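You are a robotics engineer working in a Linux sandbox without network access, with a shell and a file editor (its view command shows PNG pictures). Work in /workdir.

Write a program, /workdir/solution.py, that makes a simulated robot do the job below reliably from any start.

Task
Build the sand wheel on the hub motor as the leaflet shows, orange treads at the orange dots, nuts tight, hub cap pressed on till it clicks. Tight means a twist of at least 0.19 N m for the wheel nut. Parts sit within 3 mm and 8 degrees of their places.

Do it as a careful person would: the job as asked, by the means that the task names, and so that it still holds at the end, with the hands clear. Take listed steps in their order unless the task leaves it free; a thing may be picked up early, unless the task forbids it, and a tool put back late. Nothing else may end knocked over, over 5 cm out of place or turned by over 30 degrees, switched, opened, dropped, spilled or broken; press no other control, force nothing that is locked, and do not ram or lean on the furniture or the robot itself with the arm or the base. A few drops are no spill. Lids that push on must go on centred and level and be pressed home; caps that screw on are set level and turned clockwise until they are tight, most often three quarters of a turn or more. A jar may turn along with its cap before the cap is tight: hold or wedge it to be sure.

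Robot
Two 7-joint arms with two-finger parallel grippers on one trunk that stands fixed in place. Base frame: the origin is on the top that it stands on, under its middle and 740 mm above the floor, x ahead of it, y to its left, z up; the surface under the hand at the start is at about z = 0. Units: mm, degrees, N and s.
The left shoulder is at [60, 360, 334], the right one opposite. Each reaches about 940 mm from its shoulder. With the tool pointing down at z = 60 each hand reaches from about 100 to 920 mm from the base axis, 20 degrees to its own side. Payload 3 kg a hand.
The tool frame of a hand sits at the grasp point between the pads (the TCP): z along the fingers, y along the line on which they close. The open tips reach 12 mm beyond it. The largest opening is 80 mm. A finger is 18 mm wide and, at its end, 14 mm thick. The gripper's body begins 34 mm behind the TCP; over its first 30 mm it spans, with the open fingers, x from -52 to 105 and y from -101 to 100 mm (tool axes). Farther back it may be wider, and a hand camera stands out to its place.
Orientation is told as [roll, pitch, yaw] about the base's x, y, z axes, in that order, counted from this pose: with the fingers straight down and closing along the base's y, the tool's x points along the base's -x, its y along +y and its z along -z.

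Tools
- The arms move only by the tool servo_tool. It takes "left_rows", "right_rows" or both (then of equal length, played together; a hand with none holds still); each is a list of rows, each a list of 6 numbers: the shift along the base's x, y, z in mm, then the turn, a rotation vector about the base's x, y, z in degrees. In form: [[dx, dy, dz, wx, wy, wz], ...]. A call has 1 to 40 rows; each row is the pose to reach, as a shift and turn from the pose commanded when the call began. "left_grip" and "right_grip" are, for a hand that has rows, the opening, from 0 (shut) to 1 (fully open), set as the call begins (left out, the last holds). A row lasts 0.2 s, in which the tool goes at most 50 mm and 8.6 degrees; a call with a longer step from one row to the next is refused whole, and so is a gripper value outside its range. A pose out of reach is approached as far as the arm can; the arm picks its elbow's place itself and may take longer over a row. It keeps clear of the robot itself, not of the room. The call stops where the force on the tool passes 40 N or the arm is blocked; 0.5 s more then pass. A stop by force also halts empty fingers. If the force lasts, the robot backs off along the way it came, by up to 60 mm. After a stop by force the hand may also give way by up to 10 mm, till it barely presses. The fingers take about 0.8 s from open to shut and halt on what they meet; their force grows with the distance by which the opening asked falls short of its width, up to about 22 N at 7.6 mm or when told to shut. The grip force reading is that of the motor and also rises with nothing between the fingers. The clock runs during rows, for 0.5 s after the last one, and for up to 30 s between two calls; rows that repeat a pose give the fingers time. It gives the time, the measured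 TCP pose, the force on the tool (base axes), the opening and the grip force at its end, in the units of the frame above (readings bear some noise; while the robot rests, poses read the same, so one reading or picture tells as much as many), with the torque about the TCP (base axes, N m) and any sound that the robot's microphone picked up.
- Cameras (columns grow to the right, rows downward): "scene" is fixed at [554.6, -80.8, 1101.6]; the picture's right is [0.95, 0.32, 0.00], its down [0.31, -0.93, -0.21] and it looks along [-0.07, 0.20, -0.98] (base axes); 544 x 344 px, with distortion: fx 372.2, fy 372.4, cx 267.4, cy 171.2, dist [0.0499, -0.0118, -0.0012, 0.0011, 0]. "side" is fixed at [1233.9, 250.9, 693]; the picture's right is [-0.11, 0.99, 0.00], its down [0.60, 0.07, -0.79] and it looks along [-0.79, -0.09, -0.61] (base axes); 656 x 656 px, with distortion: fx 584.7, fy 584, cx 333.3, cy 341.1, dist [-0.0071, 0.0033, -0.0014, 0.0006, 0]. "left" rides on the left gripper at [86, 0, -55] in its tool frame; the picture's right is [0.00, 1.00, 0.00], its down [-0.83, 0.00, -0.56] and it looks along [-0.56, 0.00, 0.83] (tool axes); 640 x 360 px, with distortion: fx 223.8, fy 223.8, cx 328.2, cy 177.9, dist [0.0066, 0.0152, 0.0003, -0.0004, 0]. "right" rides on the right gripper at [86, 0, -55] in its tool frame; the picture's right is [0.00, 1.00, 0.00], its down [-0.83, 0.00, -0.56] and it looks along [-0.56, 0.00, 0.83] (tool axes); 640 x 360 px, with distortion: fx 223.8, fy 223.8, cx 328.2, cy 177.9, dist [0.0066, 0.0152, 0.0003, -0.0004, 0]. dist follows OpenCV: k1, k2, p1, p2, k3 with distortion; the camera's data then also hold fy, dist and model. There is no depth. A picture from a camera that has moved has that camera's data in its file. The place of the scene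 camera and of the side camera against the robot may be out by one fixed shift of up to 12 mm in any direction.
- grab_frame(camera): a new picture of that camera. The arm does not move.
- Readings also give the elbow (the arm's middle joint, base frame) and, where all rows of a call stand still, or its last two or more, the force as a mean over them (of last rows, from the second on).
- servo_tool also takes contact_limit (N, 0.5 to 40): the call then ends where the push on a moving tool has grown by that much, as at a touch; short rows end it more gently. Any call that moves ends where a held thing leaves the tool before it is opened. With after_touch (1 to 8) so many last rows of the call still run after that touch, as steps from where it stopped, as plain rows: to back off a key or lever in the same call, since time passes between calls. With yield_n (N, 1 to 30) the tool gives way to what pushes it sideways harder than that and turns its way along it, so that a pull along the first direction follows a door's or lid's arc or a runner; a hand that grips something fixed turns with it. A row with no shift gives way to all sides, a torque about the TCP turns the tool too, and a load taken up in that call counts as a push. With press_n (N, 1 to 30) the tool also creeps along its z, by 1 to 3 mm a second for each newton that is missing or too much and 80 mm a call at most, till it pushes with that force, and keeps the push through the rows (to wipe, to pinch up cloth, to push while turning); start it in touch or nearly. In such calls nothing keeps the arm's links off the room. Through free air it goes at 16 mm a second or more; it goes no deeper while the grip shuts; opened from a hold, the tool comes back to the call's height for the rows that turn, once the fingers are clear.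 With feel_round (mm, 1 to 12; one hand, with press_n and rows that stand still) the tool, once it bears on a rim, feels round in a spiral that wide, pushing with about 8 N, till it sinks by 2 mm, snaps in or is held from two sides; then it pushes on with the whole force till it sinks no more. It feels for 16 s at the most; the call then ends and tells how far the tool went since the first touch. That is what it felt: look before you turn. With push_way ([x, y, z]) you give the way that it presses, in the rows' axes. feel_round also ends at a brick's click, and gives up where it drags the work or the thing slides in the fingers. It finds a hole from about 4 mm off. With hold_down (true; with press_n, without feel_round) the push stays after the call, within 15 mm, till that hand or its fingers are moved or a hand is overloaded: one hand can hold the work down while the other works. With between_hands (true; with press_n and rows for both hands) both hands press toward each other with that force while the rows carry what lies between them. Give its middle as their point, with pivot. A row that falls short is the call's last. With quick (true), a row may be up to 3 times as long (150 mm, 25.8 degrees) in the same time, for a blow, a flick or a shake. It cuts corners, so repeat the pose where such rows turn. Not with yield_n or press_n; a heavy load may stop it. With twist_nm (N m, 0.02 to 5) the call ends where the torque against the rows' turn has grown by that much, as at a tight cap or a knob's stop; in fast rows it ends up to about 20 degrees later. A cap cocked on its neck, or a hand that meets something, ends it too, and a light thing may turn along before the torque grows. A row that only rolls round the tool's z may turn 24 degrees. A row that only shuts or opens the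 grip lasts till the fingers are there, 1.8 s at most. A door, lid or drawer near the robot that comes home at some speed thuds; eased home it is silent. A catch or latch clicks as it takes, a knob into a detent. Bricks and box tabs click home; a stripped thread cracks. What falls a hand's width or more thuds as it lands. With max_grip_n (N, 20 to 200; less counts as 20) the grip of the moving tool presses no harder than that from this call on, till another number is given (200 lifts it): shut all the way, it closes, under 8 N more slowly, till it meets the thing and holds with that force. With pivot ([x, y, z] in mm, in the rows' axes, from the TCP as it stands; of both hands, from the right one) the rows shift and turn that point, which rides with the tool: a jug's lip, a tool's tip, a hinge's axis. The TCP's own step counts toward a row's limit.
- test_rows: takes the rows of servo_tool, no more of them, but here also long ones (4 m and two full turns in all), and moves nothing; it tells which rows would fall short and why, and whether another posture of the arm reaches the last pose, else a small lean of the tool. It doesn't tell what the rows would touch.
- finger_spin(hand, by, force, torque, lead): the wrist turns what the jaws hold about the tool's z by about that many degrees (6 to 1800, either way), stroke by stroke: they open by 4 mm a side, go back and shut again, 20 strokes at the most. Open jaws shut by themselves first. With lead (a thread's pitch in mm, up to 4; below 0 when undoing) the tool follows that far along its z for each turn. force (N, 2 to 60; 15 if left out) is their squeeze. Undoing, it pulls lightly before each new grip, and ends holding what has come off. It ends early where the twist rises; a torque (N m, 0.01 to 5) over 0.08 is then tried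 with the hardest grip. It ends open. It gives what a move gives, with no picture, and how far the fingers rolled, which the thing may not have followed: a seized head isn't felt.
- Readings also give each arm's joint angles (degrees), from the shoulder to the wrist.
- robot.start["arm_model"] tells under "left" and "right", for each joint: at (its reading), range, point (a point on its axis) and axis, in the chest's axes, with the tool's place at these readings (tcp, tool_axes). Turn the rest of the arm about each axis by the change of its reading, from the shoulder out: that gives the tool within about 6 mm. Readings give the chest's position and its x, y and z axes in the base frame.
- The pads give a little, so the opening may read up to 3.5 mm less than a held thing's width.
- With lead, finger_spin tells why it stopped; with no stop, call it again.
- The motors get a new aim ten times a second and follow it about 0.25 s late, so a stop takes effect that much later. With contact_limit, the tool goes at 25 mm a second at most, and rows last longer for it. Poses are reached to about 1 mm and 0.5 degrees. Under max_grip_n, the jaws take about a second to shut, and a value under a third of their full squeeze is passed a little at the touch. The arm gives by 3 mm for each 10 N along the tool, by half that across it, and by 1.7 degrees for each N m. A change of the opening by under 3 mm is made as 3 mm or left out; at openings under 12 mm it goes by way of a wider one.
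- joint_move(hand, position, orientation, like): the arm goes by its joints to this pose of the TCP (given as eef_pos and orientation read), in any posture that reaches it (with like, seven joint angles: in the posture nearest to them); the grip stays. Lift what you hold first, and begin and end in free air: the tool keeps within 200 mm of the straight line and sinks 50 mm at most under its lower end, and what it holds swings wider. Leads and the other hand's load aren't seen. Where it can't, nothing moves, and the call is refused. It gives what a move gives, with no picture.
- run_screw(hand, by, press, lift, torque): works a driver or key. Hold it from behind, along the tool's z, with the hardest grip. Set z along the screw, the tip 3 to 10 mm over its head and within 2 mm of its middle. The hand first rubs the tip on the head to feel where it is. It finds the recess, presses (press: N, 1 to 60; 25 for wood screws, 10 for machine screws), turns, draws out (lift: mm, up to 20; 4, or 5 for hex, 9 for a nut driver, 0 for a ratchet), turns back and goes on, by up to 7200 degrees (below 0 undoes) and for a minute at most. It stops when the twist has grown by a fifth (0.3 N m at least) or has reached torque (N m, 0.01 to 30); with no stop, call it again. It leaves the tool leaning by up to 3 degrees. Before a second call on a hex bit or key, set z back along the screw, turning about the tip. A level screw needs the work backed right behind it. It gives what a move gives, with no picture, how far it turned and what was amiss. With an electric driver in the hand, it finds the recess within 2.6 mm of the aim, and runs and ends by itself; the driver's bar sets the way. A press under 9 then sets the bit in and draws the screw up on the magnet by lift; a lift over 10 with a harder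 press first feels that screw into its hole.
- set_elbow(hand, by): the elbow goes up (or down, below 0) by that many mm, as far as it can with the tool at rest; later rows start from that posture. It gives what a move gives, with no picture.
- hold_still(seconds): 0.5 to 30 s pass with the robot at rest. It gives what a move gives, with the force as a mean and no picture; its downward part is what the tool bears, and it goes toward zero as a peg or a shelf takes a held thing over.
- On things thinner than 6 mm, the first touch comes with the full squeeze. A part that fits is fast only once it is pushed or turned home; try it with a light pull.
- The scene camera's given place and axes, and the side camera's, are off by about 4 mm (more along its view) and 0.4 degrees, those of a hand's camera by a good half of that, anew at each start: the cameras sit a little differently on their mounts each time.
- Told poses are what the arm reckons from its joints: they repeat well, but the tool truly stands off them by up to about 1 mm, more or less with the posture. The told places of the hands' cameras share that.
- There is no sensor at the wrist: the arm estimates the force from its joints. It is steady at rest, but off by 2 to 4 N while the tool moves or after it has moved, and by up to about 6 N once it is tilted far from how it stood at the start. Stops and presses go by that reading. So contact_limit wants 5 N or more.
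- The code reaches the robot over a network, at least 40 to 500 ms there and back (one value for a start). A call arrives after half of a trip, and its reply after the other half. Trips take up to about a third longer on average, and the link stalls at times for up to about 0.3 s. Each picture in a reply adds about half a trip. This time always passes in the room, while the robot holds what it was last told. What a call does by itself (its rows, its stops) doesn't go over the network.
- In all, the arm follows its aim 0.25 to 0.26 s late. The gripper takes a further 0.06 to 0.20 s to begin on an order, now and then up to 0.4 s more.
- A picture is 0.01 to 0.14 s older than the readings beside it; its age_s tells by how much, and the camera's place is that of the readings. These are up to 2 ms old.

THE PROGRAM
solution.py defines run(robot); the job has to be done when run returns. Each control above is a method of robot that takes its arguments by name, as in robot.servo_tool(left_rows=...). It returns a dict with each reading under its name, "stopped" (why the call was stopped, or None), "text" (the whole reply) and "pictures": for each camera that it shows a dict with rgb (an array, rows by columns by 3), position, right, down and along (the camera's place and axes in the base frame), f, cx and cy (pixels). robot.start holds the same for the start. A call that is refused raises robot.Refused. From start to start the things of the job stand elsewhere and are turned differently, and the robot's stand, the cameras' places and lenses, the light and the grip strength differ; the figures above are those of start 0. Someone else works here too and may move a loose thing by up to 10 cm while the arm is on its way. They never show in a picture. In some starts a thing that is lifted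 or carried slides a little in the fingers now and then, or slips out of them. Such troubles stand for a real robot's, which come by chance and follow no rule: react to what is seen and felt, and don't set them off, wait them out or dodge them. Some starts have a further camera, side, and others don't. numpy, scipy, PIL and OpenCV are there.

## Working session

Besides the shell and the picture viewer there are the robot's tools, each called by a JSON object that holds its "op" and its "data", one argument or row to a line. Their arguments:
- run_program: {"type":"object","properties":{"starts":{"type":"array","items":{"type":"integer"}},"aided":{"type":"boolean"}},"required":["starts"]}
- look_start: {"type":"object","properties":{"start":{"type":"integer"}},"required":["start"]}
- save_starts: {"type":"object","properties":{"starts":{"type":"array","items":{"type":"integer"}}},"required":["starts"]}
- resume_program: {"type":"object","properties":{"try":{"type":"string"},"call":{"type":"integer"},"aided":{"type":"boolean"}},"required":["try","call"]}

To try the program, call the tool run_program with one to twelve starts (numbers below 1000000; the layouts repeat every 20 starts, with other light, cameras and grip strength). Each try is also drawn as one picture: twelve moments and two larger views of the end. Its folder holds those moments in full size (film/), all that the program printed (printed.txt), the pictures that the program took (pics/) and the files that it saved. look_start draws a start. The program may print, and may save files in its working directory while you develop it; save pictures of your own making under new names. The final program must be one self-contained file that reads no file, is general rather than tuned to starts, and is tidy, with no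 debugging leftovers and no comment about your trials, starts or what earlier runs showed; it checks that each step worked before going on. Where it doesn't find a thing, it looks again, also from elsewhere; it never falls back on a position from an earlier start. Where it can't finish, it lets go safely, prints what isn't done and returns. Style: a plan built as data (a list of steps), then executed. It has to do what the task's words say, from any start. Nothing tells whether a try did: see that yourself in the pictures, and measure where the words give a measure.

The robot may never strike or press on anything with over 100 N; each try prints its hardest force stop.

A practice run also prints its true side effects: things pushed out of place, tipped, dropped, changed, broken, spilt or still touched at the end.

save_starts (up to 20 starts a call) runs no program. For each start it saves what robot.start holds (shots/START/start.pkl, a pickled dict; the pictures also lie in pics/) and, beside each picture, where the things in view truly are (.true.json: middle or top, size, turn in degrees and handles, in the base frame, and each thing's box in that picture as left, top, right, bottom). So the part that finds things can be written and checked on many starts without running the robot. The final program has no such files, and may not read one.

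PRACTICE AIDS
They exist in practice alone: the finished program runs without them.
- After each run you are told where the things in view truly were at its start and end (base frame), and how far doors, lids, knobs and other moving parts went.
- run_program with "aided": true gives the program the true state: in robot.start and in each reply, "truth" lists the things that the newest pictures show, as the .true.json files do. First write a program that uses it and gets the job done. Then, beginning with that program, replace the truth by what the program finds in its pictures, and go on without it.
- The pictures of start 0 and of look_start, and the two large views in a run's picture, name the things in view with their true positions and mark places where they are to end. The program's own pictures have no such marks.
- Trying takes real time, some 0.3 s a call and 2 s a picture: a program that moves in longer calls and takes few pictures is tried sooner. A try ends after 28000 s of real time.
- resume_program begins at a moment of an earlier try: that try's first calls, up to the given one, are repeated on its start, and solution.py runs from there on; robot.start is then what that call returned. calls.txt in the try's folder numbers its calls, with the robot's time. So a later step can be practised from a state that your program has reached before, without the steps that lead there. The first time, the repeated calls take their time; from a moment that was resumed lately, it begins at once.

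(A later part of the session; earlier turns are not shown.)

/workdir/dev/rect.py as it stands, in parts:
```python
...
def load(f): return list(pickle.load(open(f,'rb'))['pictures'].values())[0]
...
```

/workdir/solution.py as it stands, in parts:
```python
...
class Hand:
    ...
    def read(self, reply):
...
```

{"op": "run_program", "data": {
  "starts": [160,161,162,163,164,165,166,167,169,171,174,178]
}}

```text
start 160: the program ran to its end; ended at 2050 s after 888 calls; force stops 0; side effects: none; picture: runs/054_start160/film.png
truly, at the start (base frame, mm): slotted rim middle [712.0, -38.0, 25.0], turned -160.0 degrees; orange tread middle [687.0, 89.0, 41.0], turned 90.0 degrees; black tread middle [770.0, 89.0, 41.0], turned 90.0 degrees; black tread middle [604.0, 89.0, 41.0], turned 90.0 degrees; orange tread middle [528.0, 149.0, 40.0], turned -65.0 degrees; black tread middle [806.0, 165.0, 40.0], turned -171.0 degrees; black tread middle [668.0, 245.0, 29.0], turned 127.0 degrees; orange tread middle [213.0, 89.0, 41.0], turned 90.0 degrees; black tread middle [296.0, 89.0, 41.0], turned 90.0 degrees; black tread middle [130.0, 89.0, 41.0], turned 90.0 degrees; outer rim middle [188.0, -38.0, 23.0], turned 165.0 degrees; wheel nut middle [308.0, 241.0, 12.0], turned 136.0 degrees; wheel nut middle [257.0, 186.0, 23.0], turned -176.0 degrees; wheel nut middle [164.0, 154.0, 23.0], turned -145.0 degrees; hub cap middle [80.0, 209.0, 12.0], turned 163.0 degrees; wheel leaflet middle [379.0, -275.0, 133.0], turned 174.0 degrees
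truly, at the end (base frame, mm): slotted rim middle [450.0, 10.0, 71.0], turned 180.0 degrees; orange tread middle [450.0, 85.0, 86.0], turned 90.0 degrees; black tread middle [475.0, -60.0, 86.0], turned -69.0 degrees; black tread middle [402.0, 67.0, 86.0], turned 131.0 degrees; orange tread middle [514.0, -27.0, 86.0], turned -30.0 degrees; black tread middle [498.0, 67.0, 86.0], turned 49.0 degrees; black tread middle [425.0, -60.0, 86.0], turned -110.0 degrees; orange tread middle [386.0, -27.0, 86.0], turned -151.0 degrees; black tread middle [377.0, 23.0, 86.0], turned 170.0 degrees; black tread middle [523.0, 23.0, 86.0], turned 10.0 degrees; outer rim middle [450.0, 9.0, 121.0], turned 180.0 degrees; wheel nut middle [411.0, -12.0, 133.0], turned -94.0 degrees; wheel nut middle [450.0, 54.0, 133.0], turned -39.0 degrees; wheel nut middle [488.0, -12.0, 133.0], turned 33.0 degrees; hub cap middle [449.0, 9.0, 140.0], turned -76.0 degrees; wheel leaflet middle [379.0, -275.0, 133.0], turned 174.0 degrees
find the hub motor
calibrate the hand cameras
look for the parts
make room round the motor
put the slotted rim on the studs
put an orange tread in slot 1
put an orange tread in slot 4
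put an orange tread in slot 7
put a black tread in slot 2
put a black tread in slot 3
put a black tread in slot 5
put a black tread in slot 6
put a black tread in slot 8
put a black tread in slot 9
check the treads
put the outer rim on
set nut 1 on its stud
screw nut 1 down
set nut 2 on its stud
screw nut 2 down
set nut 3 on its stud
  trouble: the wheel nut slipped out of the right hand at [164. 153.  73.]
set nut 3 on its stud
  trouble: the wheel nut can't be passed on as it is held; it has to be set down and taken anew
set nut 3 on its stud
  trouble: the wheel nut slipped out of the right hand at [251. 165. 110.]
set nut 3 on its stud
  trouble: the wheel nut slipped out of the right hand at [318. 147. 189.]
set nut 3 on its stud
  trouble: the right hand stopped 4 mm short at the wheel nut
set nut 3 on its stud
  trouble: the wheel nut can't be passed on as it is held; it has to be set down and taken anew
set nut 3 on its stud
screw nut 3 down
tighten nut 1
tighten nut 2
tighten nut 3
set the hub cap on
press the hub cap home
clear the hands
The wheel is built.

start 161: the program ran to its end; ended at 1873 s after 915 calls; force stops 0; side effects: none; picture: runs/054_start161/film.png
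truly, at the start (base frame, mm): slotted rim middle [699.0, -35.0, 25.0], turned -81.0 degrees; orange tread middle [687.0, 89.0, 41.0], turned 90.0 degrees; black tread middle [770.0, 89.0, 41.0], turned 90.0 degrees; black tread middle [604.0, 89.0, 41.0], turned 90.0 degrees; orange tread middle [570.0, 239.0, 14.0], turned -14.0 degrees; black tread middle [776.0, 241.0, 14.0], turned -99.0 degrees; black tread middle [721.0, 206.0, 18.0], turned -114.0 degrees; orange tread middle [213.0, 89.0, 41.0], turned 90.0 degrees; black tread middle [296.0, 89.0, 41.0], turned 90.0 degrees; black tread middle [130.0, 89.0, 41.0], turned 90.0 degrees; outer rim middle [188.0, -38.0, 23.0], turned 165.0 degrees; wheel nut middle [278.0, 203.0, 12.0], turned 50.0 degrees; wheel nut middle [230.0, 130.0, 23.0], turned -92.0 degrees; wheel nut middle [208.0, 221.0, 12.0], turned 131.0 degrees; hub cap middle [53.0, 194.0, 12.0], turned -111.0 degrees; wheel leaflet middle [412.0, -258.0, 133.0], turned -175.0 degrees
truly, at the end (base frame, mm): slotted rim middle [450.0, 10.0, 71.0], turned 59.0 degrees; orange tread middle [385.0, -25.0, 86.0], turned -151.0 degrees; black tread middle [523.0, 21.0, 86.0], turned 9.0 degrees; black tread middle [423.0, -59.0, 86.0], turned -112.0 degrees; orange tread middle [451.0, 85.0, 86.0], turned 89.0 degrees; black tread middle [377.0, 25.0, 86.0], turned 169.0 degrees; black tread middle [404.0, 68.0, 86.0], turned 129.0 degrees; orange tread middle [514.0, -28.0, 86.0], turned -31.0 degrees; black tread middle [474.0, -60.0, 86.0], turned -72.0 degrees; black tread middle [499.0, 66.0, 86.0], turned 48.0 degrees; outer rim middle [450.0, 10.0, 121.0], turned -60.0 degrees; wheel nut middle [450.0, 54.0, 133.0], turned -61.0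 degrees; wheel nut middle [488.0, -13.0, 133.0], turned 144.0 degrees; wheel nut middle [411.0, -12.0, 133.0], turned -156.0 degrees; hub cap middle [450.0, 10.0, 139.0], turned -128.0 degrees; wheel leaflet middle [412.0, -258.0, 133.0], turned -175.0 degrees
find the hub motor
calibrate the hand cameras
look for the parts
make room round the motor
put the slotted rim on the studs
  trouble: the slotted rim at [699. -35.  18.] is not as it was seen before
put the slotted rim on the studs
put an orange tread in slot 1
put an orange tread in slot 4
put an orange tread in slot 7
put a black tread in slot 2
put a black tread in slot 3
put a black tread in slot 5
put a black tread in slot 6
the black tread stopped 9 mm over its seat
put a black tread in slot 8
put a black tread in slot 9
check the treads
put the outer rim on
set nut 1 on its stud
screw nut 1 down
set nut 2 on its stud
screw nut 2 down
set nut 3 on its stud
screw nut 3 down
tighten nut 1
tighten nut 2
  trouble: the nut does not yet bear 0.19 N m
tighten nut 2
tighten nut 3
set the hub cap on
  trouble: the hub cap slipped out of the right hand at [ 57. 185.  62.]
set the hub cap on
press the hub cap home
clear the hands
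The wheel is built.

start 162: the program ran to its end; ended at 2038 s after 823 calls; force stops 0; side effects: none; picture: runs/054_start162/film.png
truly, at the start (base frame, mm): slotted rim middle [712.0, -38.0, 25.0], turned -160.0 degrees; orange tread middle [687.0, 89.0, 41.0], turned 90.0 degrees; black tread middle [770.0, 89.0, 41.0], turned 90.0 degrees; black tread middle [552.0, 53.0, 40.0], turned -160.0 degrees; orange tread middle [636.0, 175.0, 40.0], turned -123.0 degrees; black tread middle [750.0, 235.0, 14.0], turned 149.0 degrees; black tread middle [698.0, 244.0, 24.0], turned 9.0 degrees; orange tread middle [213.0, 89.0, 41.0], turned 90.0 degrees; black tread middle [296.0, 89.0, 41.0], turned 90.0 degrees; black tread middle [130.0, 89.0, 41.0], turned 90.0 degrees; outer rim middle [188.0, -38.0, 23.0], turned 165.0 degrees; wheel nut middle [297.0, 174.0, 23.0], turned 57.0 degrees; wheel nut middle [258.0, 249.0, 12.0], turned -105.0 degrees; wheel nut middle [170.0, 143.0, 23.0], turned 64.0 degrees; hub cap middle [71.0, 176.0, 12.0], turned -40.0 degrees; wheel leaflet middle [426.0, -285.0, 133.0], turned 180.0 degrees
truly, at the end (base frame, mm): slotted rim middle [450.0, 9.0, 71.0], turned -61.0 degrees; orange tread middle [513.0, -29.0, 86.0], turned -32.0 degrees; black tread middle [473.0, -61.0, 86.0], turned -71.0 degrees; black tread middle [403.0, 67.0, 86.0], turned 130.0 degrees; orange tread middle [385.0, -26.0, 86.0], turned -151.0 degrees; black tread middle [377.0, 24.0, 86.0], turned 169.0 degrees; black tread middle [499.0, 65.0, 86.0], turned 49.0 degrees; orange tread middle [451.0, 84.0, 86.0], turned 90.0 degrees; black tread middle [423.0, -60.0, 86.0], turned -112.0 degrees; black tread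 middle [523.0, 21.0, 86.0], turned 9.0 degrees; outer rim middle [450.0, 9.0, 121.0], turned 179.0 degrees; wheel nut middle [450.0, 54.0, 133.0], turned -83.0 degrees; wheel nut middle [411.0, -12.0, 133.0], turned 23.0 degrees; wheel nut middle [487.0, -13.0, 133.0], turned -1.0 degrees; hub cap middle [450.0, 9.0, 140.0], turned -97.0 degrees; wheel leaflet middle [426.0, -285.0, 133.0], turned 180.0 degrees
find the hub motor
calibrate the hand cameras
look for the parts
make room round the motor
put the slotted rim on the studs
put an orange tread in slot 1
put an orange tread in slot 4
put an orange tread in slot 7
put a black tread in slot 2
put a black tread in slot 3
put a black tread in slot 5
put a black tread in slot 6
put a black tread in slot 8
  trouble: the black tread can't be passed on as it is held; it has to be set down and taken anew
put a black tread in slot 8
the black tread stopped 9 mm over its seat
put a black tread in slot 9
  trouble: no hand could take the black tread at [751. 239.   7.]
put a black tread in slot 9
check the treads
put the outer rim on
  trouble: the outer rim slipped out of the left hand at [189. -38.  70.]
put the outer rim on
set nut 1 on its stud
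screw nut 1 down
set nut 2 on its stud
screw nut 2 down
set nut 3 on its stud
screw nut 3 down
tighten nut 1
tighten nut 2
tighten nut 3
set the hub cap on
press the hub cap home
clear the hands
The wheel is built.

start 163: the program ran to its end; ended at 2125 s after 936 calls; force stops 0; side effects: none; picture: runs/054_start163/film.png
truly, at the start (base frame, mm): slotted rim middle [712.0, -38.0, 25.0], turned -160.0 degrees; orange tread middle [687.0, 89.0, 41.0], turned 90.0 degrees; black tread middle [770.0, 89.0, 41.0], turned 90.0 degrees; black tread middle [556.0, 39.0, 40.0], turned -177.0 degrees; orange tread middle [599.0, 212.0, 29.0], turned 114.0 degrees; black tread middle [866.0, 189.0, 15.0], turned 99.0 degrees; black tread middle [655.0, 225.0, 14.0], turned -124.0 degrees; orange tread middle [213.0, 89.0, 41.0], turned 90.0 degrees; black tread middle [322.0, 43.0, 40.0], turned 19.0 degrees; black tread middle [130.0, 89.0, 41.0], turned 90.0 degrees; outer rim middle [188.0, -38.0, 23.0], turned 165.0 degrees; wheel nut middle [302.0, 181.0, 23.0], turned -135.0 degrees; wheel nut middle [277.0, 128.0, 23.0], turned 157.0 degrees; wheel nut middle [218.0, 252.0, 12.0], turned 61.0 degrees; hub cap middle [138.0, 247.0, 12.0], turned -103.0 degrees; wheel leaflet middle [432.0, -275.0, 133.0], turned 172.0 degrees
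truly, at the end (base frame, mm): slotted rim middle [451.0, 10.0, 71.0], turned 179.0 degrees; orange tread middle [386.0, -26.0, 86.0], turned -150.0 degrees; black tread middle [425.0, -59.0, 86.0], turned -110.0 degrees; black tread middle [403.0, 67.0, 86.0], turned 129.0 degrees; orange tread middle [451.0, 84.0, 86.0], turned 90.0 degrees; black tread middle [475.0, -59.0, 86.0], turned -71.0 degrees; black tread middle [499.0, 67.0, 86.0], turned 50.0 degrees; orange tread middle [514.0, -27.0, 86.0], turned -30.0 degrees; black tread middle [524.0, 23.0, 86.0], turned 9.0 degrees; black tread middle [377.0, 24.0, 86.0], turned 170.0 degrees; outer rim middle [450.0, 10.0, 121.0], turned -61.0 degrees; wheel nut middle [412.0, -11.0, 133.0], turned -68.0 degrees; wheel nut middle [488.0, -12.0, 133.0], turned -161.0 degrees; wheel nut middle [451.0, 54.0, 133.0], turned 37.0 degrees; hub cap middle [450.0, 11.0, 140.0], turned -45.0 degrees; wheel leaflet middle [432.0, -275.0, 133.0], turned 172.0 degrees
find the hub motor
calibrate the hand cameras
look for the parts
make room round the motor
put the slotted rim on the studs
put an orange tread in slot 1
put an orange tread in slot 4
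put an orange tread in slot 7
put a black tread in slot 2
put a black tread in slot 3
  trouble: the black tread slipped out of the left hand at [771.  86.  96.]
put a black tread in slot 3
  trouble: the black tread slipped out of the left hand at [709.  42. 210.]
put a black tread in slot 3
put a black tread in slot 5
put a black tread in slot 6
put a black tread in slot 8
  trouble: the black tread can't be passed on as it is held; it has to be set down and taken anew
put a black tread in slot 8
put a black tread in slot 9
  trouble: the black tread can't be passed on as it is held; it has to be set down and taken anew
put a black tread in slot 9
check the treads
put the outer rim on
set nut 1 on its stud
screw nut 1 down
set nut 2 on its stud
screw nut 2 down
set nut 3 on its stud
screw nut 3 down
tighten nut 1
tighten nut 2
tighten nut 3
set the hub cap on
press the hub cap home
clear the hands
The wheel is built.

start 164: the program ran to its end; ended at 1739 s after 795 calls; force stops 0; side effects: none; picture: runs/054_start164/film.png
truly, at the start (base frame, mm): slotted rim middle [712.0, -38.0, 25.0], turned -160.0 degrees; orange tread middle [687.0, 89.0, 41.0], turned 90.0 degrees; black tread middle [770.0, 89.0, 41.0], turned 90.0 degrees; black tread middle [554.0, 89.0, 40.0], turned 32.0 degrees; orange tread middle [532.0, 233.0, 29.0], turned -49.0 degrees; black tread middle [789.0, 215.0, 16.0], turned 89.0 degrees; black tread middle [707.0, 297.0, 14.0], turned 91.0 degrees; orange tread middle [213.0, 89.0, 41.0], turned 90.0 degrees; black tread middle [296.0, 89.0, 41.0], turned 90.0 degrees; black tread middle [130.0, 89.0, 41.0], turned 90.0 degrees; outer rim middle [188.0, -38.0, 23.0], turned 165.0 degrees; wheel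 nut middle [298.0, 181.0, 23.0], turned -148.0 degrees; wheel nut middle [230.0, 239.0, 12.0], turned 90.0 degrees; wheel nut middle [186.0, 179.0, 23.0], turned -78.0 degrees; hub cap middle [128.0, 208.0, 12.0], turned 86.0 degrees; wheel leaflet middle [466.0, -267.0, 133.0], turned 179.0 degrees
truly, at the end (base frame, mm): slotted rim middle [450.0, 11.0, 71.0], turned 60.0 degrees; orange tread middle [449.0, 85.0, 86.0], turned 90.0 degrees; black tread middle [402.0, 67.0, 86.0], turned 130.0 degrees; black tread middle [475.0, -58.0, 86.0], turned -70.0 degrees; orange tread middle [514.0, -26.0, 86.0], turned -30.0 degrees; black tread middle [425.0, -59.0, 86.0], turned -109.0 degrees; black tread middle [377.0, 24.0, 86.0], turned 171.0 degrees; orange tread middle [386.0, -26.0, 86.0], turned -150.0 degrees; black tread middle [522.0, 24.0, 86.0], turned 10.0 degrees; black tread middle [497.0, 68.0, 86.0], turned 50.0 degrees; outer rim middle [449.0, 10.0, 121.0], turned -60.0 degrees; wheel nut middle [412.0, -12.0, 133.0], turned 69.0 degrees; wheel nut middle [450.0, 54.0, 133.0], turned -79.0 degrees; wheel nut middle [488.0, -12.0, 133.0], turned 9.0 degrees; hub cap middle [449.0, 10.0, 139.0], turned -152.0 degrees; wheel leaflet middle [466.0, -267.0, 133.0], turned 179.0 degrees
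find the hub motor
calibrate the hand cameras
look for the parts
make room round the motor
put the slotted rim on the studs
put an orange tread in slot 1
put an orange tread in slot 4
put an orange tread in slot 7
put a black tread in slot 2
the black tread stopped 8 mm over its seat
put a black tread in slot 3
put a black tread in slot 5
put a black tread in slot 6
put a black tread in slot 8
put a black tread in slot 9
  trouble: the black tread can't be passed on as it is held; it has to be set down and taken anew
put a black tread in slot 9
the black tread stopped 6 mm over its seat
check the treads
put the outer rim on
set nut 1 on its stud
screw nut 1 down
set nut 2 on its stud
screw nut 2 down
set nut 3 on its stud
screw nut 3 down
tighten nut 1
tighten nut 2
tighten nut 3
set the hub cap on
press the hub cap home
clear the hands
The wheel is built.

start 165: the program ran to its end; ended at 2262 s after 838 calls; force stops 0; side effects: none; picture: runs/054_start165/film.png
truly, at the start (base frame, mm): slotted rim middle [763.0, -98.0, 25.0], turned -5.0 degrees; orange tread middle [682.0, 132.0, 32.0], turned -94.0 degrees; black tread middle [770.0, 89.0, 41.0], turned 90.0 degrees; black tread middle [604.0, 89.0, 41.0], turned 90.0 degrees; orange tread middle [538.0, 246.0, 29.0], turned -116.0 degrees; black tread middle [765.0, 209.0, 29.0], turned 90.0 degrees; black tread middle [618.0, 247.0, 14.0], turned 96.0 degrees; orange tread middle [213.0, 89.0, 41.0], turned 90.0 degrees; black tread middle [296.0, 89.0, 41.0], turned 90.0 degrees; black tread middle [130.0, 89.0, 41.0], turned 90.0 degrees; outer rim middle [188.0, -38.0, 23.0], turned 165.0 degrees; wheel nut middle [315.0, 152.0, 23.0], turned 180.0 degrees; wheel nut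 middle [253.0, 248.0, 12.0], turned -115.0 degrees; wheel nut middle [202.0, 182.0, 23.0], turned -46.0 degrees; hub cap middle [43.0, 138.0, 12.0], turned -143.0 degrees; wheel leaflet middle [437.0, -252.0, 133.0], turned 180.0 degrees
truly, at the end (base frame, mm): slotted rim middle [450.0, 9.0, 71.0], turned -61.0 degrees; orange tread middle [384.0, -27.0, 86.0], turned -152.0 degrees; black tread middle [404.0, 67.0, 86.0], turned 129.0 degrees; black tread middle [523.0, 20.0, 86.0], turned 9.0 degrees; orange tread middle [513.0, -29.0, 86.0], turned -32.0 degrees; black tread middle [499.0, 65.0, 86.0], turned 49.0 degrees; black tread middle [473.0, -61.0, 86.0], turned -71.0 degrees; orange tread middle [451.0, 83.0, 86.0], turned 89.0 degrees; black tread middle [377.0, 24.0, 86.0], turned 169.0 degrees; black tread middle [423.0, -60.0, 86.0], turned -111.0 degrees; outer rim middle [450.0, 9.0, 121.0], turned -61.0 degrees; wheel nut middle [412.0, -12.0, 133.0], turned 168.0 degrees; wheel nut middle [488.0, -13.0, 133.0], turned 73.0 degrees; wheel nut middle [450.0, 53.0, 133.0], turned -18.0 degrees; hub cap middle [450.0, 9.0, 139.0], turned 32.0 degrees; wheel leaflet middle [437.0, -252.0, 133.0], turned 180.0 degrees
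find the hub motor
calibrate the hand cameras
look for the parts
make room round the motor
put the slotted rim on the studs
put an orange tread in slot 1
put an orange tread in slot 4
put an orange tread in slot 7
put a black tread in slot 2
put a black tread in slot 3
put a black tread in slot 5
put a black tread in slot 6
put a black tread in slot 8
the black tread stopped 8 mm over its seat
put a black tread in slot 9
check the treads
put the outer rim on
set nut 1 on its stud
screw nut 1 down
set nut 2 on its stud
screw nut 2 down
set nut 3 on its stud
screw nut 3 down
tighten nut 1
tighten nut 2
tighten nut 3
set the hub cap on
press the hub cap home
clear the hands
The wheel is built.

start 166: the program ran to its end; ended at 1866 s after 764 calls; force stops 0; side effects: none; picture: runs/054_start166/film.png
truly, at the start (base frame, mm): slotted rim middle [712.0, -38.0, 25.0], turned -160.0 degrees; orange tread middle [687.0, 89.0, 41.0], turned 90.0 degrees; black tread middle [770.0, 89.0, 41.0], turned 90.0 degrees; black tread middle [571.0, 61.0, 40.0], turned -157.0 degrees; orange tread middle [618.0, 209.0, 29.0], turned -135.0 degrees; black tread middle [807.0, 169.0, 40.0], turned -170.0 degrees; black tread middle [672.0, 232.0, 14.0], turned 180.0 degrees; orange tread middle [213.0, 89.0, 41.0], turned 90.0 degrees; black tread middle [296.0, 89.0, 41.0], turned 90.0 degrees; black tread middle [130.0, 89.0, 41.0], turned 90.0 degrees; outer rim middle [188.0, -38.0, 23.0], turned 165.0 degrees; wheel nut middle [295.0, 140.0, 23.0], turned -173.0 degrees; wheel nut middle [255.0, 152.0, 23.0], turned 180.0 degrees; wheel nut middle [195.0, 226.0, 12.0], turned 90.0 degrees; hub cap middle [66.0, 125.0, 12.0], turned -37.0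 degrees; wheel leaflet middle [443.0, -269.0, 133.0], turned -175.0 degrees
truly, at the end (base frame, mm): slotted rim middle [450.0, 10.0, 71.0], turned 60.0 degrees; orange tread middle [450.0, 85.0, 86.0], turned 91.0 degrees; black tread middle [402.0, 67.0, 86.0], turned 130.0 degrees; black tread middle [476.0, -59.0, 86.0], turned -70.0 degrees; orange tread middle [514.0, -27.0, 86.0], turned -30.0 degrees; black tread middle [377.0, 23.0, 86.0], turned 170.0 degrees; black tread middle [425.0, -59.0, 86.0], turned -110.0 degrees; orange tread middle [385.0, -27.0, 86.0], turned -150.0 degrees; black tread middle [523.0, 24.0, 86.0], turned 10.0 degrees; black tread middle [498.0, 68.0, 86.0], turned 50.0 degrees; outer rim middle [450.0, 11.0, 121.0], turned -60.0 degrees; wheel nut middle [488.0, -12.0, 133.0], turned 92.0 degrees; wheel nut middle [412.0, -11.0, 133.0], turned -35.0 degrees; wheel nut middle [450.0, 54.0, 133.0], turned 42.0 degrees; hub cap middle [450.0, 11.0, 139.0], turned -24.0 degrees; wheel leaflet middle [443.0, -269.0, 133.0], turned -175.0 degrees
find the hub motor
calibrate the hand cameras
look for the parts
make room round the motor
put the slotted rim on the studs
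put an orange tread in slot 1
put an orange tread in slot 4
put an orange tread in slot 7
put a black tread in slot 2
put a black tread in slot 3
put a black tread in slot 5
put a black tread in slot 6
put a black tread in slot 8
put a black tread in slot 9
  trouble: the black tread can't be passed on as it is held; it has to be set down and taken anew
put a black tread in slot 9
check the treads
put the outer rim on
set nut 1 on its stud
screw nut 1 down
set nut 2 on its stud
screw nut 2 down
set nut 3 on its stud
screw nut 3 down
tighten nut 1
tighten nut 2
tighten nut 3
set the hub cap on
press the hub cap home
clear the hands
The wheel is built.

start 167: the program ran to its end; ended at 2514 s after 944 calls; force stops 0; side effects: none; picture: runs/054_start167/film.png
truly, at the start (base frame, mm): slotted rim middle [712.0, -38.0, 25.0], turned -160.0 degrees; orange tread middle [687.0, 89.0, 41.0], turned 90.0 degrees; black tread middle [770.0, 89.0, 41.0], turned 90.0 degrees; black tread middle [537.0, 98.0, 25.0], turned -168.0 degrees; orange tread middle [479.0, 234.0, 14.0], turned -95.0 degrees; black tread middle [734.0, 242.0, 14.0], turned 15.0 degrees; black tread middle [682.0, 246.0, 14.0], turned 134.0 degrees; orange tread middle [213.0, 89.0, 41.0], turned 90.0 degrees; black tread middle [296.0, 89.0, 41.0], turned 90.0 degrees; black tread middle [130.0, 89.0, 41.0], turned 90.0 degrees; outer rim middle [188.0, -38.0, 23.0], turned 165.0 degrees; wheel nut middle [315.0, 152.0, 23.0], turned 180.0 degrees; wheel nut middle [260.0, 134.0, 23.0], turned 166.0 degrees; wheel nut middle [221.0, 209.0, 12.0], turned -51.0 degrees; hub cap middle [73.0, 232.0, 12.0], turned -172.0 degrees; wheel leaflet middle [464.0, -259.0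, 133.0], turned -175.0 degrees
truly, at the end (base frame, mm): slotted rim middle [449.0, 10.0, 71.0], turned -61.0 degrees; orange tread middle [513.0, -28.0, 86.0], turned -31.0 degrees; black tread middle [474.0, -60.0, 86.0], turned -70.0 degrees; black tread middle [498.0, 66.0, 86.0], turned 50.0 degrees; orange tread middle [450.0, 84.0, 86.0], turned 89.0 degrees; black tread middle [376.0, 24.0, 86.0], turned 170.0 degrees; black tread middle [402.0, 68.0, 86.0], turned 130.0 degrees; orange tread middle [384.0, -26.0, 86.0], turned -150.0 degrees; black tread middle [423.0, -59.0, 86.0], turned -110.0 degrees; black tread middle [523.0, 22.0, 86.0], turned 9.0 degrees; outer rim middle [449.0, 10.0, 121.0], turned 60.0 degrees; wheel nut middle [487.0, -12.0, 133.0], turned 142.0 degrees; wheel nut middle [449.0, 54.0, 133.0], turned -22.0 degrees; wheel nut middle [411.0, -12.0, 133.0], turned 176.0 degrees; hub cap middle [449.0, 10.0, 139.0], turned -124.0 degrees; wheel leaflet middle [464.0, -259.0, 133.0], turned -175.0 degrees
find the hub motor
calibrate the hand cameras
look for the parts
make room round the motor
put the slotted rim on the studs
put an orange tread in slot 1
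  trouble: the orange tread slipped out of the left hand at [592.  17. 204.]
put an orange tread in slot 1
put an orange tread in slot 4
put an orange tread in slot 7
put a black tread in slot 2
put a black tread in slot 3
put a black tread in slot 5
put a black tread in slot 6
put a black tread in slot 8
  trouble: the black tread slipped out of the left hand at [682. 249.  66.]
put a black tread in slot 8
  trouble: the black tread can't be passed on as it is held; it has to be set down and taken anew
put a black tread in slot 8
put a black tread in slot 9
check the treads
put the outer rim on
set nut 1 on its stud
screw nut 1 down
set nut 2 on its stud
screw nut 2 down
set nut 3 on its stud
the wheel nut stopped 9 mm over its seat
screw nut 3 down
tighten nut 1
tighten nut 2
tighten nut 3
set the hub cap on
  trouble: the right hand did not get to [ 69. 199.  73.]: stopped in row 14 (right hand): the arm was blocked (arm near the robot's body); the commanded pose is now the measured one
set the hub cap on
the hub cap stopped 5 mm over its seat
press the hub cap home
clear the hands
The wheel is built.

start 169: the program ran to its end; ended at 2225 s after 953 calls; force stops 0; side effects: none; picture: runs/054_start169/film.png
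truly, at the start (base frame, mm): slotted rim middle [731.0, -40.0, 25.0], turned -93.0 degrees; orange tread middle [685.0, 88.0, 41.0], turned 90.0 degrees; black tread middle [770.0, 89.0, 41.0], turned 93.0 degrees; black tread middle [558.0, 57.0, 40.0], turned 49.0 degrees; orange tread middle [575.0, 204.0, 16.0], turned -58.0 degrees; black tread middle [729.0, 115.0, 31.0], turned 58.0 degrees; black tread middle [736.0, 239.0, 14.0], turned -176.0 degrees; orange tread middle [213.0, 89.0, 41.0], turned 90.0 degrees; black tread middle [296.0, 89.0, 41.0], turned 90.0 degrees; black tread middle [130.0, 89.0, 41.0], turned 90.0 degrees; outer rim middle [188.0, -38.0, 23.0], turned 165.0 degrees; wheel nut middle [315.0, 152.0, 23.0], turned 180.0 degrees; wheel nut middle [277.0, 220.0, 12.0], turned -68.0 degrees; wheel nut middle [218.0, 211.0, 12.0], turned 70.0 degrees; hub cap middle [42.0, 161.0, 12.0], turned 150.0 degrees; wheel leaflet middle [426.0, -277.0, 133.0], turned 177.0 degrees
truly, at the end (base frame, mm): slotted rim middle [449.0, 10.0, 71.0], turned 58.0 degrees; orange tread middle [452.0, 84.0, 86.0], turned 88.0 degrees; black tread middle [472.0, -60.0, 86.0], turned -72.0 degrees; black tread middle [404.0, 69.0, 86.0], turned 128.0 degrees; orange tread middle [511.0, -29.0, 86.0], turned -33.0 degrees; black tread middle [376.0, 26.0, 86.0], turned 168.0 degrees; black tread middle [499.0, 65.0, 86.0], turned 48.0 degrees; orange tread middle [383.0, -24.0, 86.0], turned -151.0 degrees; black tread middle [421.0, -58.0, 86.0], turned -111.0 degrees; black tread middle [523.0, 20.0, 86.0], turned 8.0 degrees; outer rim middle [449.0, 10.0, 121.0], turned 179.0 degrees; wheel nut middle [450.0, 54.0, 133.0], turned 53.0 degrees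; wheel nut middle [410.0, -11.0, 133.0], turned 179.0 degrees; wheel nut middle [486.0, -13.0, 133.0], turned -75.0 degrees; hub cap middle [449.0, 10.0, 139.0], turned -106.0 degrees; wheel leaflet middle [426.0, -277.0, 133.0], turned 177.0 degrees
find the hub motor
calibrate the hand cameras
look for the parts
make room round the motor
put the slotted rim on the studs
put an orange tread in slot 1
put an orange tread in slot 4
put an orange tread in slot 7
  trouble: the orange tread can't be passed on as it is held; it has to be set down and taken anew
put an orange tread in slot 7
put a black tread in slot 2
put a black tread in slot 3
put a black tread in slot 5
put a black tread in slot 6
put a black tread in slot 8
  trouble: the black tread at [725. 111.  25.] is not as it was seen before
put a black tread in slot 8
  trouble: the black tread can't be passed on as it is held; it has to be set down and taken anew
put a black tread in slot 8
put a black tread in slot 9
  trouble: the black tread can't be passed on as it is held; it has to be set down and taken anew
put a black tread in slot 9
the black tread stopped 53 mm over its seat
the black tread stopped 26 mm over its seat
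  trouble: the black tread has slid too far in the fingers to be seated
put a black tread in slot 9
check the treads
put the outer rim on
set nut 1 on its stud
screw nut 1 down
set nut 2 on its stud
the wheel nut stopped 10 mm over its seat
screw nut 2 down
set nut 3 on its stud
screw nut 3 down
tighten nut 1
tighten nut 2
tighten nut 3
set the hub cap on
press the hub cap home
clear the hands
The wheel is built.

start 171: the program ran to its end; ended at 2136 s after 996 calls; force stops 0; side effects: none; picture: runs/054_start171/film.png
truly, at the start (base frame, mm): slotted rim middle [762.0, -38.0, 25.0], turned -160.0 degrees; orange tread middle [737.0, 89.0, 41.0], turned 90.0 degrees; black tread middle [820.0, 89.0, 41.0], turned 90.0 degrees; black tread middle [589.0, 74.0, 26.0], turned 132.0 degrees; orange tread middle [609.0, 247.0, 29.0], turned -58.0 degrees; black tread middle [820.0, 155.0, 41.0], turned 90.0 degrees; black tread middle [737.0, 155.0, 41.0], turned 90.0 degrees; orange tread middle [263.0, 89.0, 41.0], turned 90.0 degrees; black tread middle [346.0, 89.0, 41.0], turned 90.0 degrees; black tread middle [180.0, 89.0, 41.0], turned 90.0 degrees; outer rim middle [238.0, -38.0, 23.0], turned 165.0 degrees; wheel nut middle [361.0, 186.0, 23.0], turned -51.0 degrees; wheel nut middle [307.0, 168.0, 23.0], turned -101.0 degrees; wheel nut middle [228.0, 238.0, 12.0], turned 154.0 degrees; hub cap middle [127.0, 165.0, 14.0], turned -35.0 degrees; wheel leaflet middle [541.0, -270.0, 133.0], turned -179.0 degrees
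truly, at the end (base frame, mm): slotted rim middle [500.0, 10.0, 71.0], turned 179.0 degrees; orange tread middle [501.0, 84.0, 86.0], turned 90.0 degrees; black tread middle [524.0, -60.0, 86.0], turned -71.0 degrees; black tread middle [573.0, 22.0, 86.0], turned 9.0 degrees; orange tread middle [563.0, -28.0, 86.0], turned -31.0 degrees; black tread middle [473.0, -59.0, 86.0], turned -111.0 degrees; black tread middle [453.0, 68.0, 86.0], turned 130.0 degrees; orange tread middle [434.0, -26.0, 86.0], turned -151.0 degrees; black tread middle [427.0, 25.0, 86.0], turned 169.0 degrees; black tread middle [548.0, 66.0, 86.0], turned 49.0 degrees; outer rim middle [500.0, 11.0, 121.0], turned -61.0 degrees; wheel nut middle [461.0, -11.0, 133.0], turned -153.0 degrees; wheel nut middle [538.0, -12.0, 133.0], turned 67.0 degrees; wheel nut middle [500.0, 54.0, 133.0], turned 24.0 degrees; hub cap middle [500.0, 11.0, 139.0], turned -78.0 degrees; wheel leaflet middle [541.0, -270.0, 133.0], turned -179.0 degrees
find the hub motor
calibrate the hand cameras
look for the parts
make room round the motor
put the slotted rim on the studs
put an orange tread in slot 1
  trouble: the orange tread slipped out of the right hand at [264.  85.  96.]
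put an orange tread in slot 1
  trouble: the orange tread slipped out of the left hand at [564. 165. 139.]
put an orange tread in slot 1
put an orange tread in slot 4
put an orange tread in slot 7
  trouble: the orange tread has slid too far in the fingers to be seated
put an orange tread in slot 7
put a black tread in slot 2
put a black tread in slot 3
put a black tread in slot 5
  trouble: the black tread slipped out of the right hand at [310.  51. 198.]
put a black tread in slot 5
the black tread stopped 9 mm over its seat
put a black tread in slot 6
put a black tread in slot 8
put a black tread in slot 9
  trouble: the black tread can't be passed on as it is held; it has to be set down and taken anew
put a black tread in slot 9
check the treads
put the outer rim on
set nut 1 on its stud
the wheel nut stopped 9 mm over its seat
screw nut 1 down
set nut 2 on its stud
screw nut 2 down
set nut 3 on its stud
screw nut 3 down
tighten nut 1
tighten nut 2
tighten nut 3
set the hub cap on
press the hub cap home
clear the hands
The wheel is built.

start 174: the program ran to its end; ended at 2058 s after 884 calls; force stops 0; side effects: none; picture: runs/054_start174/film.png
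truly, at the start (base frame, mm): slotted rim middle [712.0, -38.0, 25.0], turned -160.0 degrees; orange tread middle [687.0, 90.0, 41.0], turned 90.0 degrees; black tread middle [770.0, 90.0, 41.0], turned 90.0 degrees; black tread middle [559.0, 70.0, 40.0], turned -80.0 degrees; orange tread middle [542.0, 129.0, 25.0], turned 173.0 degrees; black tread middle [757.0, 214.0, 20.0], turned 127.0 degrees; black tread middle [635.0, 125.0, 25.0], turned -170.0 degrees; orange tread middle [213.0, 89.0, 41.0], turned 90.0 degrees; black tread middle [357.0, 75.0, 25.0], turned 10.0 degrees; black tread middle [130.0, 89.0, 41.0], turned 90.0 degrees; outer rim middle [188.0, -38.0, 23.0], turned 165.0 degrees; wheel nut middle [315.0, 152.0, 23.0], turned -180.0 degrees; wheel nut middle [292.0, 236.0, 12.0], turned 91.0 degrees; wheel nut middle [213.0, 208.0, 12.0], turned 174.0 degrees; hub cap middle [33.0, 172.0, 12.0], turned -164.0 degrees; hub motor middle [450.0, 10.0, 71.0], turned -180.0 degrees
truly, at the end (base frame, mm): slotted rim middle [450.0, 10.0, 71.0], turned 179.0 degrees; orange tread middle [385.0, -26.0, 86.0], turned -151.0 degrees; black tread middle [403.0, 68.0, 86.0], turned 129.0 degrees; black tread middle [377.0, 24.0, 86.0], turned 169.0 degrees; orange tread middle [514.0, -28.0, 86.0], turned -31.0 degrees; black tread middle [523.0, 22.0, 86.0], turned 9.0 degrees; black tread middle [498.0, 66.0, 86.0], turned 49.0 degrees; orange tread middle [450.0, 85.0, 86.0], turned 89.0 degrees; black tread middle [474.0, -59.0, 86.0], turned -71.0 degrees; black tread middle [423.0, -59.0, 86.0], turned -111.0 degrees; outer rim middle [449.0, 11.0, 121.0], turned 180.0 degrees; wheel nut middle [450.0, 55.0, 133.0], turned 29.0 degrees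; wheel nut middle [411.0, -11.0, 133.0], turned -69.0 degrees; wheel nut middle [488.0, -12.0, 133.0], turned 169.0 degrees; hub cap middle [449.0, 11.0, 139.0], turned 170.0 degrees; wheel leaflet middle [468.0, -276.0, 133.0], turned 171.0 degrees
find the hub motor
calibrate the hand cameras
look for the parts
make room round the motor
put the slotted rim on the studs
put an orange tread in slot 1
put an orange tread in slot 4
put an orange tread in slot 7
  trouble: no hand could take the orange tread at [538. 128.  28.]
put an orange tread in slot 7
put a black tread in slot 2
put a black tread in slot 3
put a black tread in slot 5
put a black tread in slot 6
put a black tread in slot 8
put a black tread in slot 9
  trouble: the black tread can't be passed on as it is held; it has to be set down and taken anew
put a black tread in slot 9
check the treads
put the outer rim on
set nut 1 on its stud
screw nut 1 down
set nut 2 on its stud
screw nut 2 down
set nut 3 on its stud
screw nut 3 down
tighten nut 1
tighten nut 2
tighten nut 3
set the hub cap on
press the hub cap home
clear the hands
The wheel is built.

start 178: the program ran to its end; ended at 1900 s after 781 calls; force stops 0; side effects: none; picture: runs/054_start178/film.png
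truly, at the start (base frame, mm): slotted rim middle [712.0, -38.0, 25.0], turned -160.0 degrees; orange tread middle [687.0, 89.0, 41.0], turned 90.0 degrees; black tread middle [770.0, 89.0, 41.0], turned 90.0 degrees; black tread middle [568.0, 47.0, 40.0], turned 90.0 degrees; orange tread middle [506.0, 151.0, 40.0], turned 110.0 degrees; black tread middle [716.0, 170.0, 31.0], turned -118.0 degrees; black tread middle [624.0, 218.0, 14.0], turned -131.0 degrees; orange tread middle [213.0, 89.0, 41.0], turned 90.0 degrees; black tread middle [352.0, 69.0, 25.0], turned 21.0 degrees; black tread middle [130.0, 89.0, 41.0], turned 90.0 degrees; outer rim middle [188.0, -38.0, 23.0], turned 165.0 degrees; wheel nut middle [315.0, 152.0, 23.0], turned 180.0 degrees; wheel nut middle [299.0, 250.0, 12.0], turned -136.0 degrees; wheel nut middle [157.0, 203.0, 12.0], turned 11.0 degrees; hub cap middle [85.0, 203.0, 14.0], turned -48.0 degrees; wheel leaflet middle [414.0, -287.0, 133.0], turned -180.0 degrees
truly, at the end (base frame, mm): slotted rim middle [449.0, 10.0, 71.0], turned 59.0 degrees; orange tread middle [385.0, -26.0, 86.0], turned -151.0 degrees; black tread middle [498.0, 66.0, 86.0], turned 49.0 degrees; black tread middle [402.0, 67.0, 86.0], turned 129.0 degrees; orange tread middle [513.0, -28.0, 86.0], turned -31.0 degrees; black tread middle [377.0, 24.0, 86.0], turned 169.0 degrees; black tread middle [473.0, -61.0, 86.0], turned -70.0 degrees; orange tread middle [450.0, 84.0, 86.0], turned 89.0 degrees; black tread middle [423.0, -60.0, 86.0], turned -112.0 degrees; black tread middle [523.0, 21.0, 86.0], turned 9.0 degrees; outer rim middle [449.0, 11.0, 121.0], turned 60.0 degrees; wheel nut middle [487.0, -12.0, 133.0], turned -113.0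 degrees; wheel nut middle [450.0, 54.0, 133.0], turned 49.0 degrees; wheel nut middle [411.0, -12.0, 133.0], turned 31.0 degrees; hub cap middle [449.0, 11.0, 139.0], turned -19.0 degrees; wheel leaflet middle [414.0, -287.0, 133.0], turned -180.0 degrees
find the hub motor
calibrate the hand cameras
look for the parts
make room round the motor
put the slotted rim on the studs
put an orange tread in slot 1
put an orange tread in slot 4
put an orange tread in slot 7
put a black tread in slot 2
put a black tread in slot 3
put a black tread in slot 5
put a black tread in slot 6
put a black tread in slot 8
put a black tread in slot 9
  trouble: the black tread can't be passed on as it is held; it has to be set down and taken anew
put a black tread in slot 9
check the treads
put the outer rim on
set nut 1 on its stud
screw nut 1 down
set nut 2 on its stud
screw nut 2 down
set nut 3 on its stud
screw nut 3 down
tighten nut 1
tighten nut 2
tighten nut 3
set the hub cap on
press the hub cap home
clear the hands
The wheel is built.
```

```bash
cd /workdir; cmp solution.py runs/054_start178/solution.py && echo same file
grep -h HEARD runs/0*/log.txt | sed -E 's/^ *[0-9]+ +[0-9]+ +//' | sort | uniq -c
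python3 - <<'E'
import glob,re,pickle,cv2,numpy as np
for f in sorted(glob.glob('runs/03[01]*/log.txt')+glob.glob('runs/028*/log.txt')):
    L=open(f).read().split('\n'); d=f[:-7]
    sn=[(i,l) for i,l in enumerate(L) if 'HEARD' in l and 'snap' in l]
    if not sn: continue
    last=[l for l in L[:sn[0][0]] if '[cpu' in l][-1]
    try: M=pickle.load(open(d+'dbg.pkl','rb'))['meta']
    except Exception as e: continue
    n=int(sn[0][1].split()[0]); z=lambda k:[t['centre'][2] for t in M[k]['truth'] or [] if t['name']=='hub cap']; r=lambda k:[t['centre'][2] for t in M[k]['truth'] or [] if t['name']=='outer rim']
    b=[k for k in M if k<n][-1]; a=[k for k in M if k>n]
    print(d[5:-1],len(sn),last[11:36],'cap before',z(b),'after',z(a[0]) if a else None,'rim',r(b))
ims=[]
for s in (160,161,162,163,164,165,166,167,169,171,174,178):
    im=cv2.imread(sorted(glob.glob(f'runs/054_start{s}/pics/*.png'),key=lambda p:int(p.split('/')[-1].split('_')[0]))[-1])[20:330,150:500].copy()
    cv2.putText(im,str(s),(5,22),0,0.7,(0,255,255),2); ims.append(im)
cv2.imwrite('view/a.png',np.vstack([np.hstack(ims[i:i+4]) for i in (0,4,8)]))
E
```

```text
same file
     16 HEARD snap
      5 HEARD thud
028_start74 1 press the hub cap home [c cap before [140.0] after [139.0] rim [121.0]
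028_start75 1 press the hub cap home [c cap before [140.0] after [139.0] rim [121.0]
031_start83 1 press the hub cap home [c cap before [140.0] after [139.0] rim [121.0]
031_start84 1 press the hub cap home [c cap before [140.0] after [140.0] rim [121.0]
031_start85 1 press the hub cap home [c cap before [140.0] after [139.0] rim [121.0]
031_start87 1 press the hub cap home [c cap before [140.0] after [139.0] rim [121.0]
031_start88 1 press the hub cap home [c cap before [140.0] after [140.0] rim [121.0]
031_start89 1 press the hub cap home [c cap before [140.0] after [139.0] rim [121.0]
031_start91 1 press the hub cap home [c cap before [140.0] after [140.0] rim [121.0]
031_start94 1 press the hub cap home [c cap before [140.0] after [139.0] rim [121.0]
031_start96 1 press the hub cap home [c cap before [140.0] after [139.0] rim [121.0]
031_start97 1 press the hub cap home [c cap before [140.0] after [139.0] rim [121.0]
```

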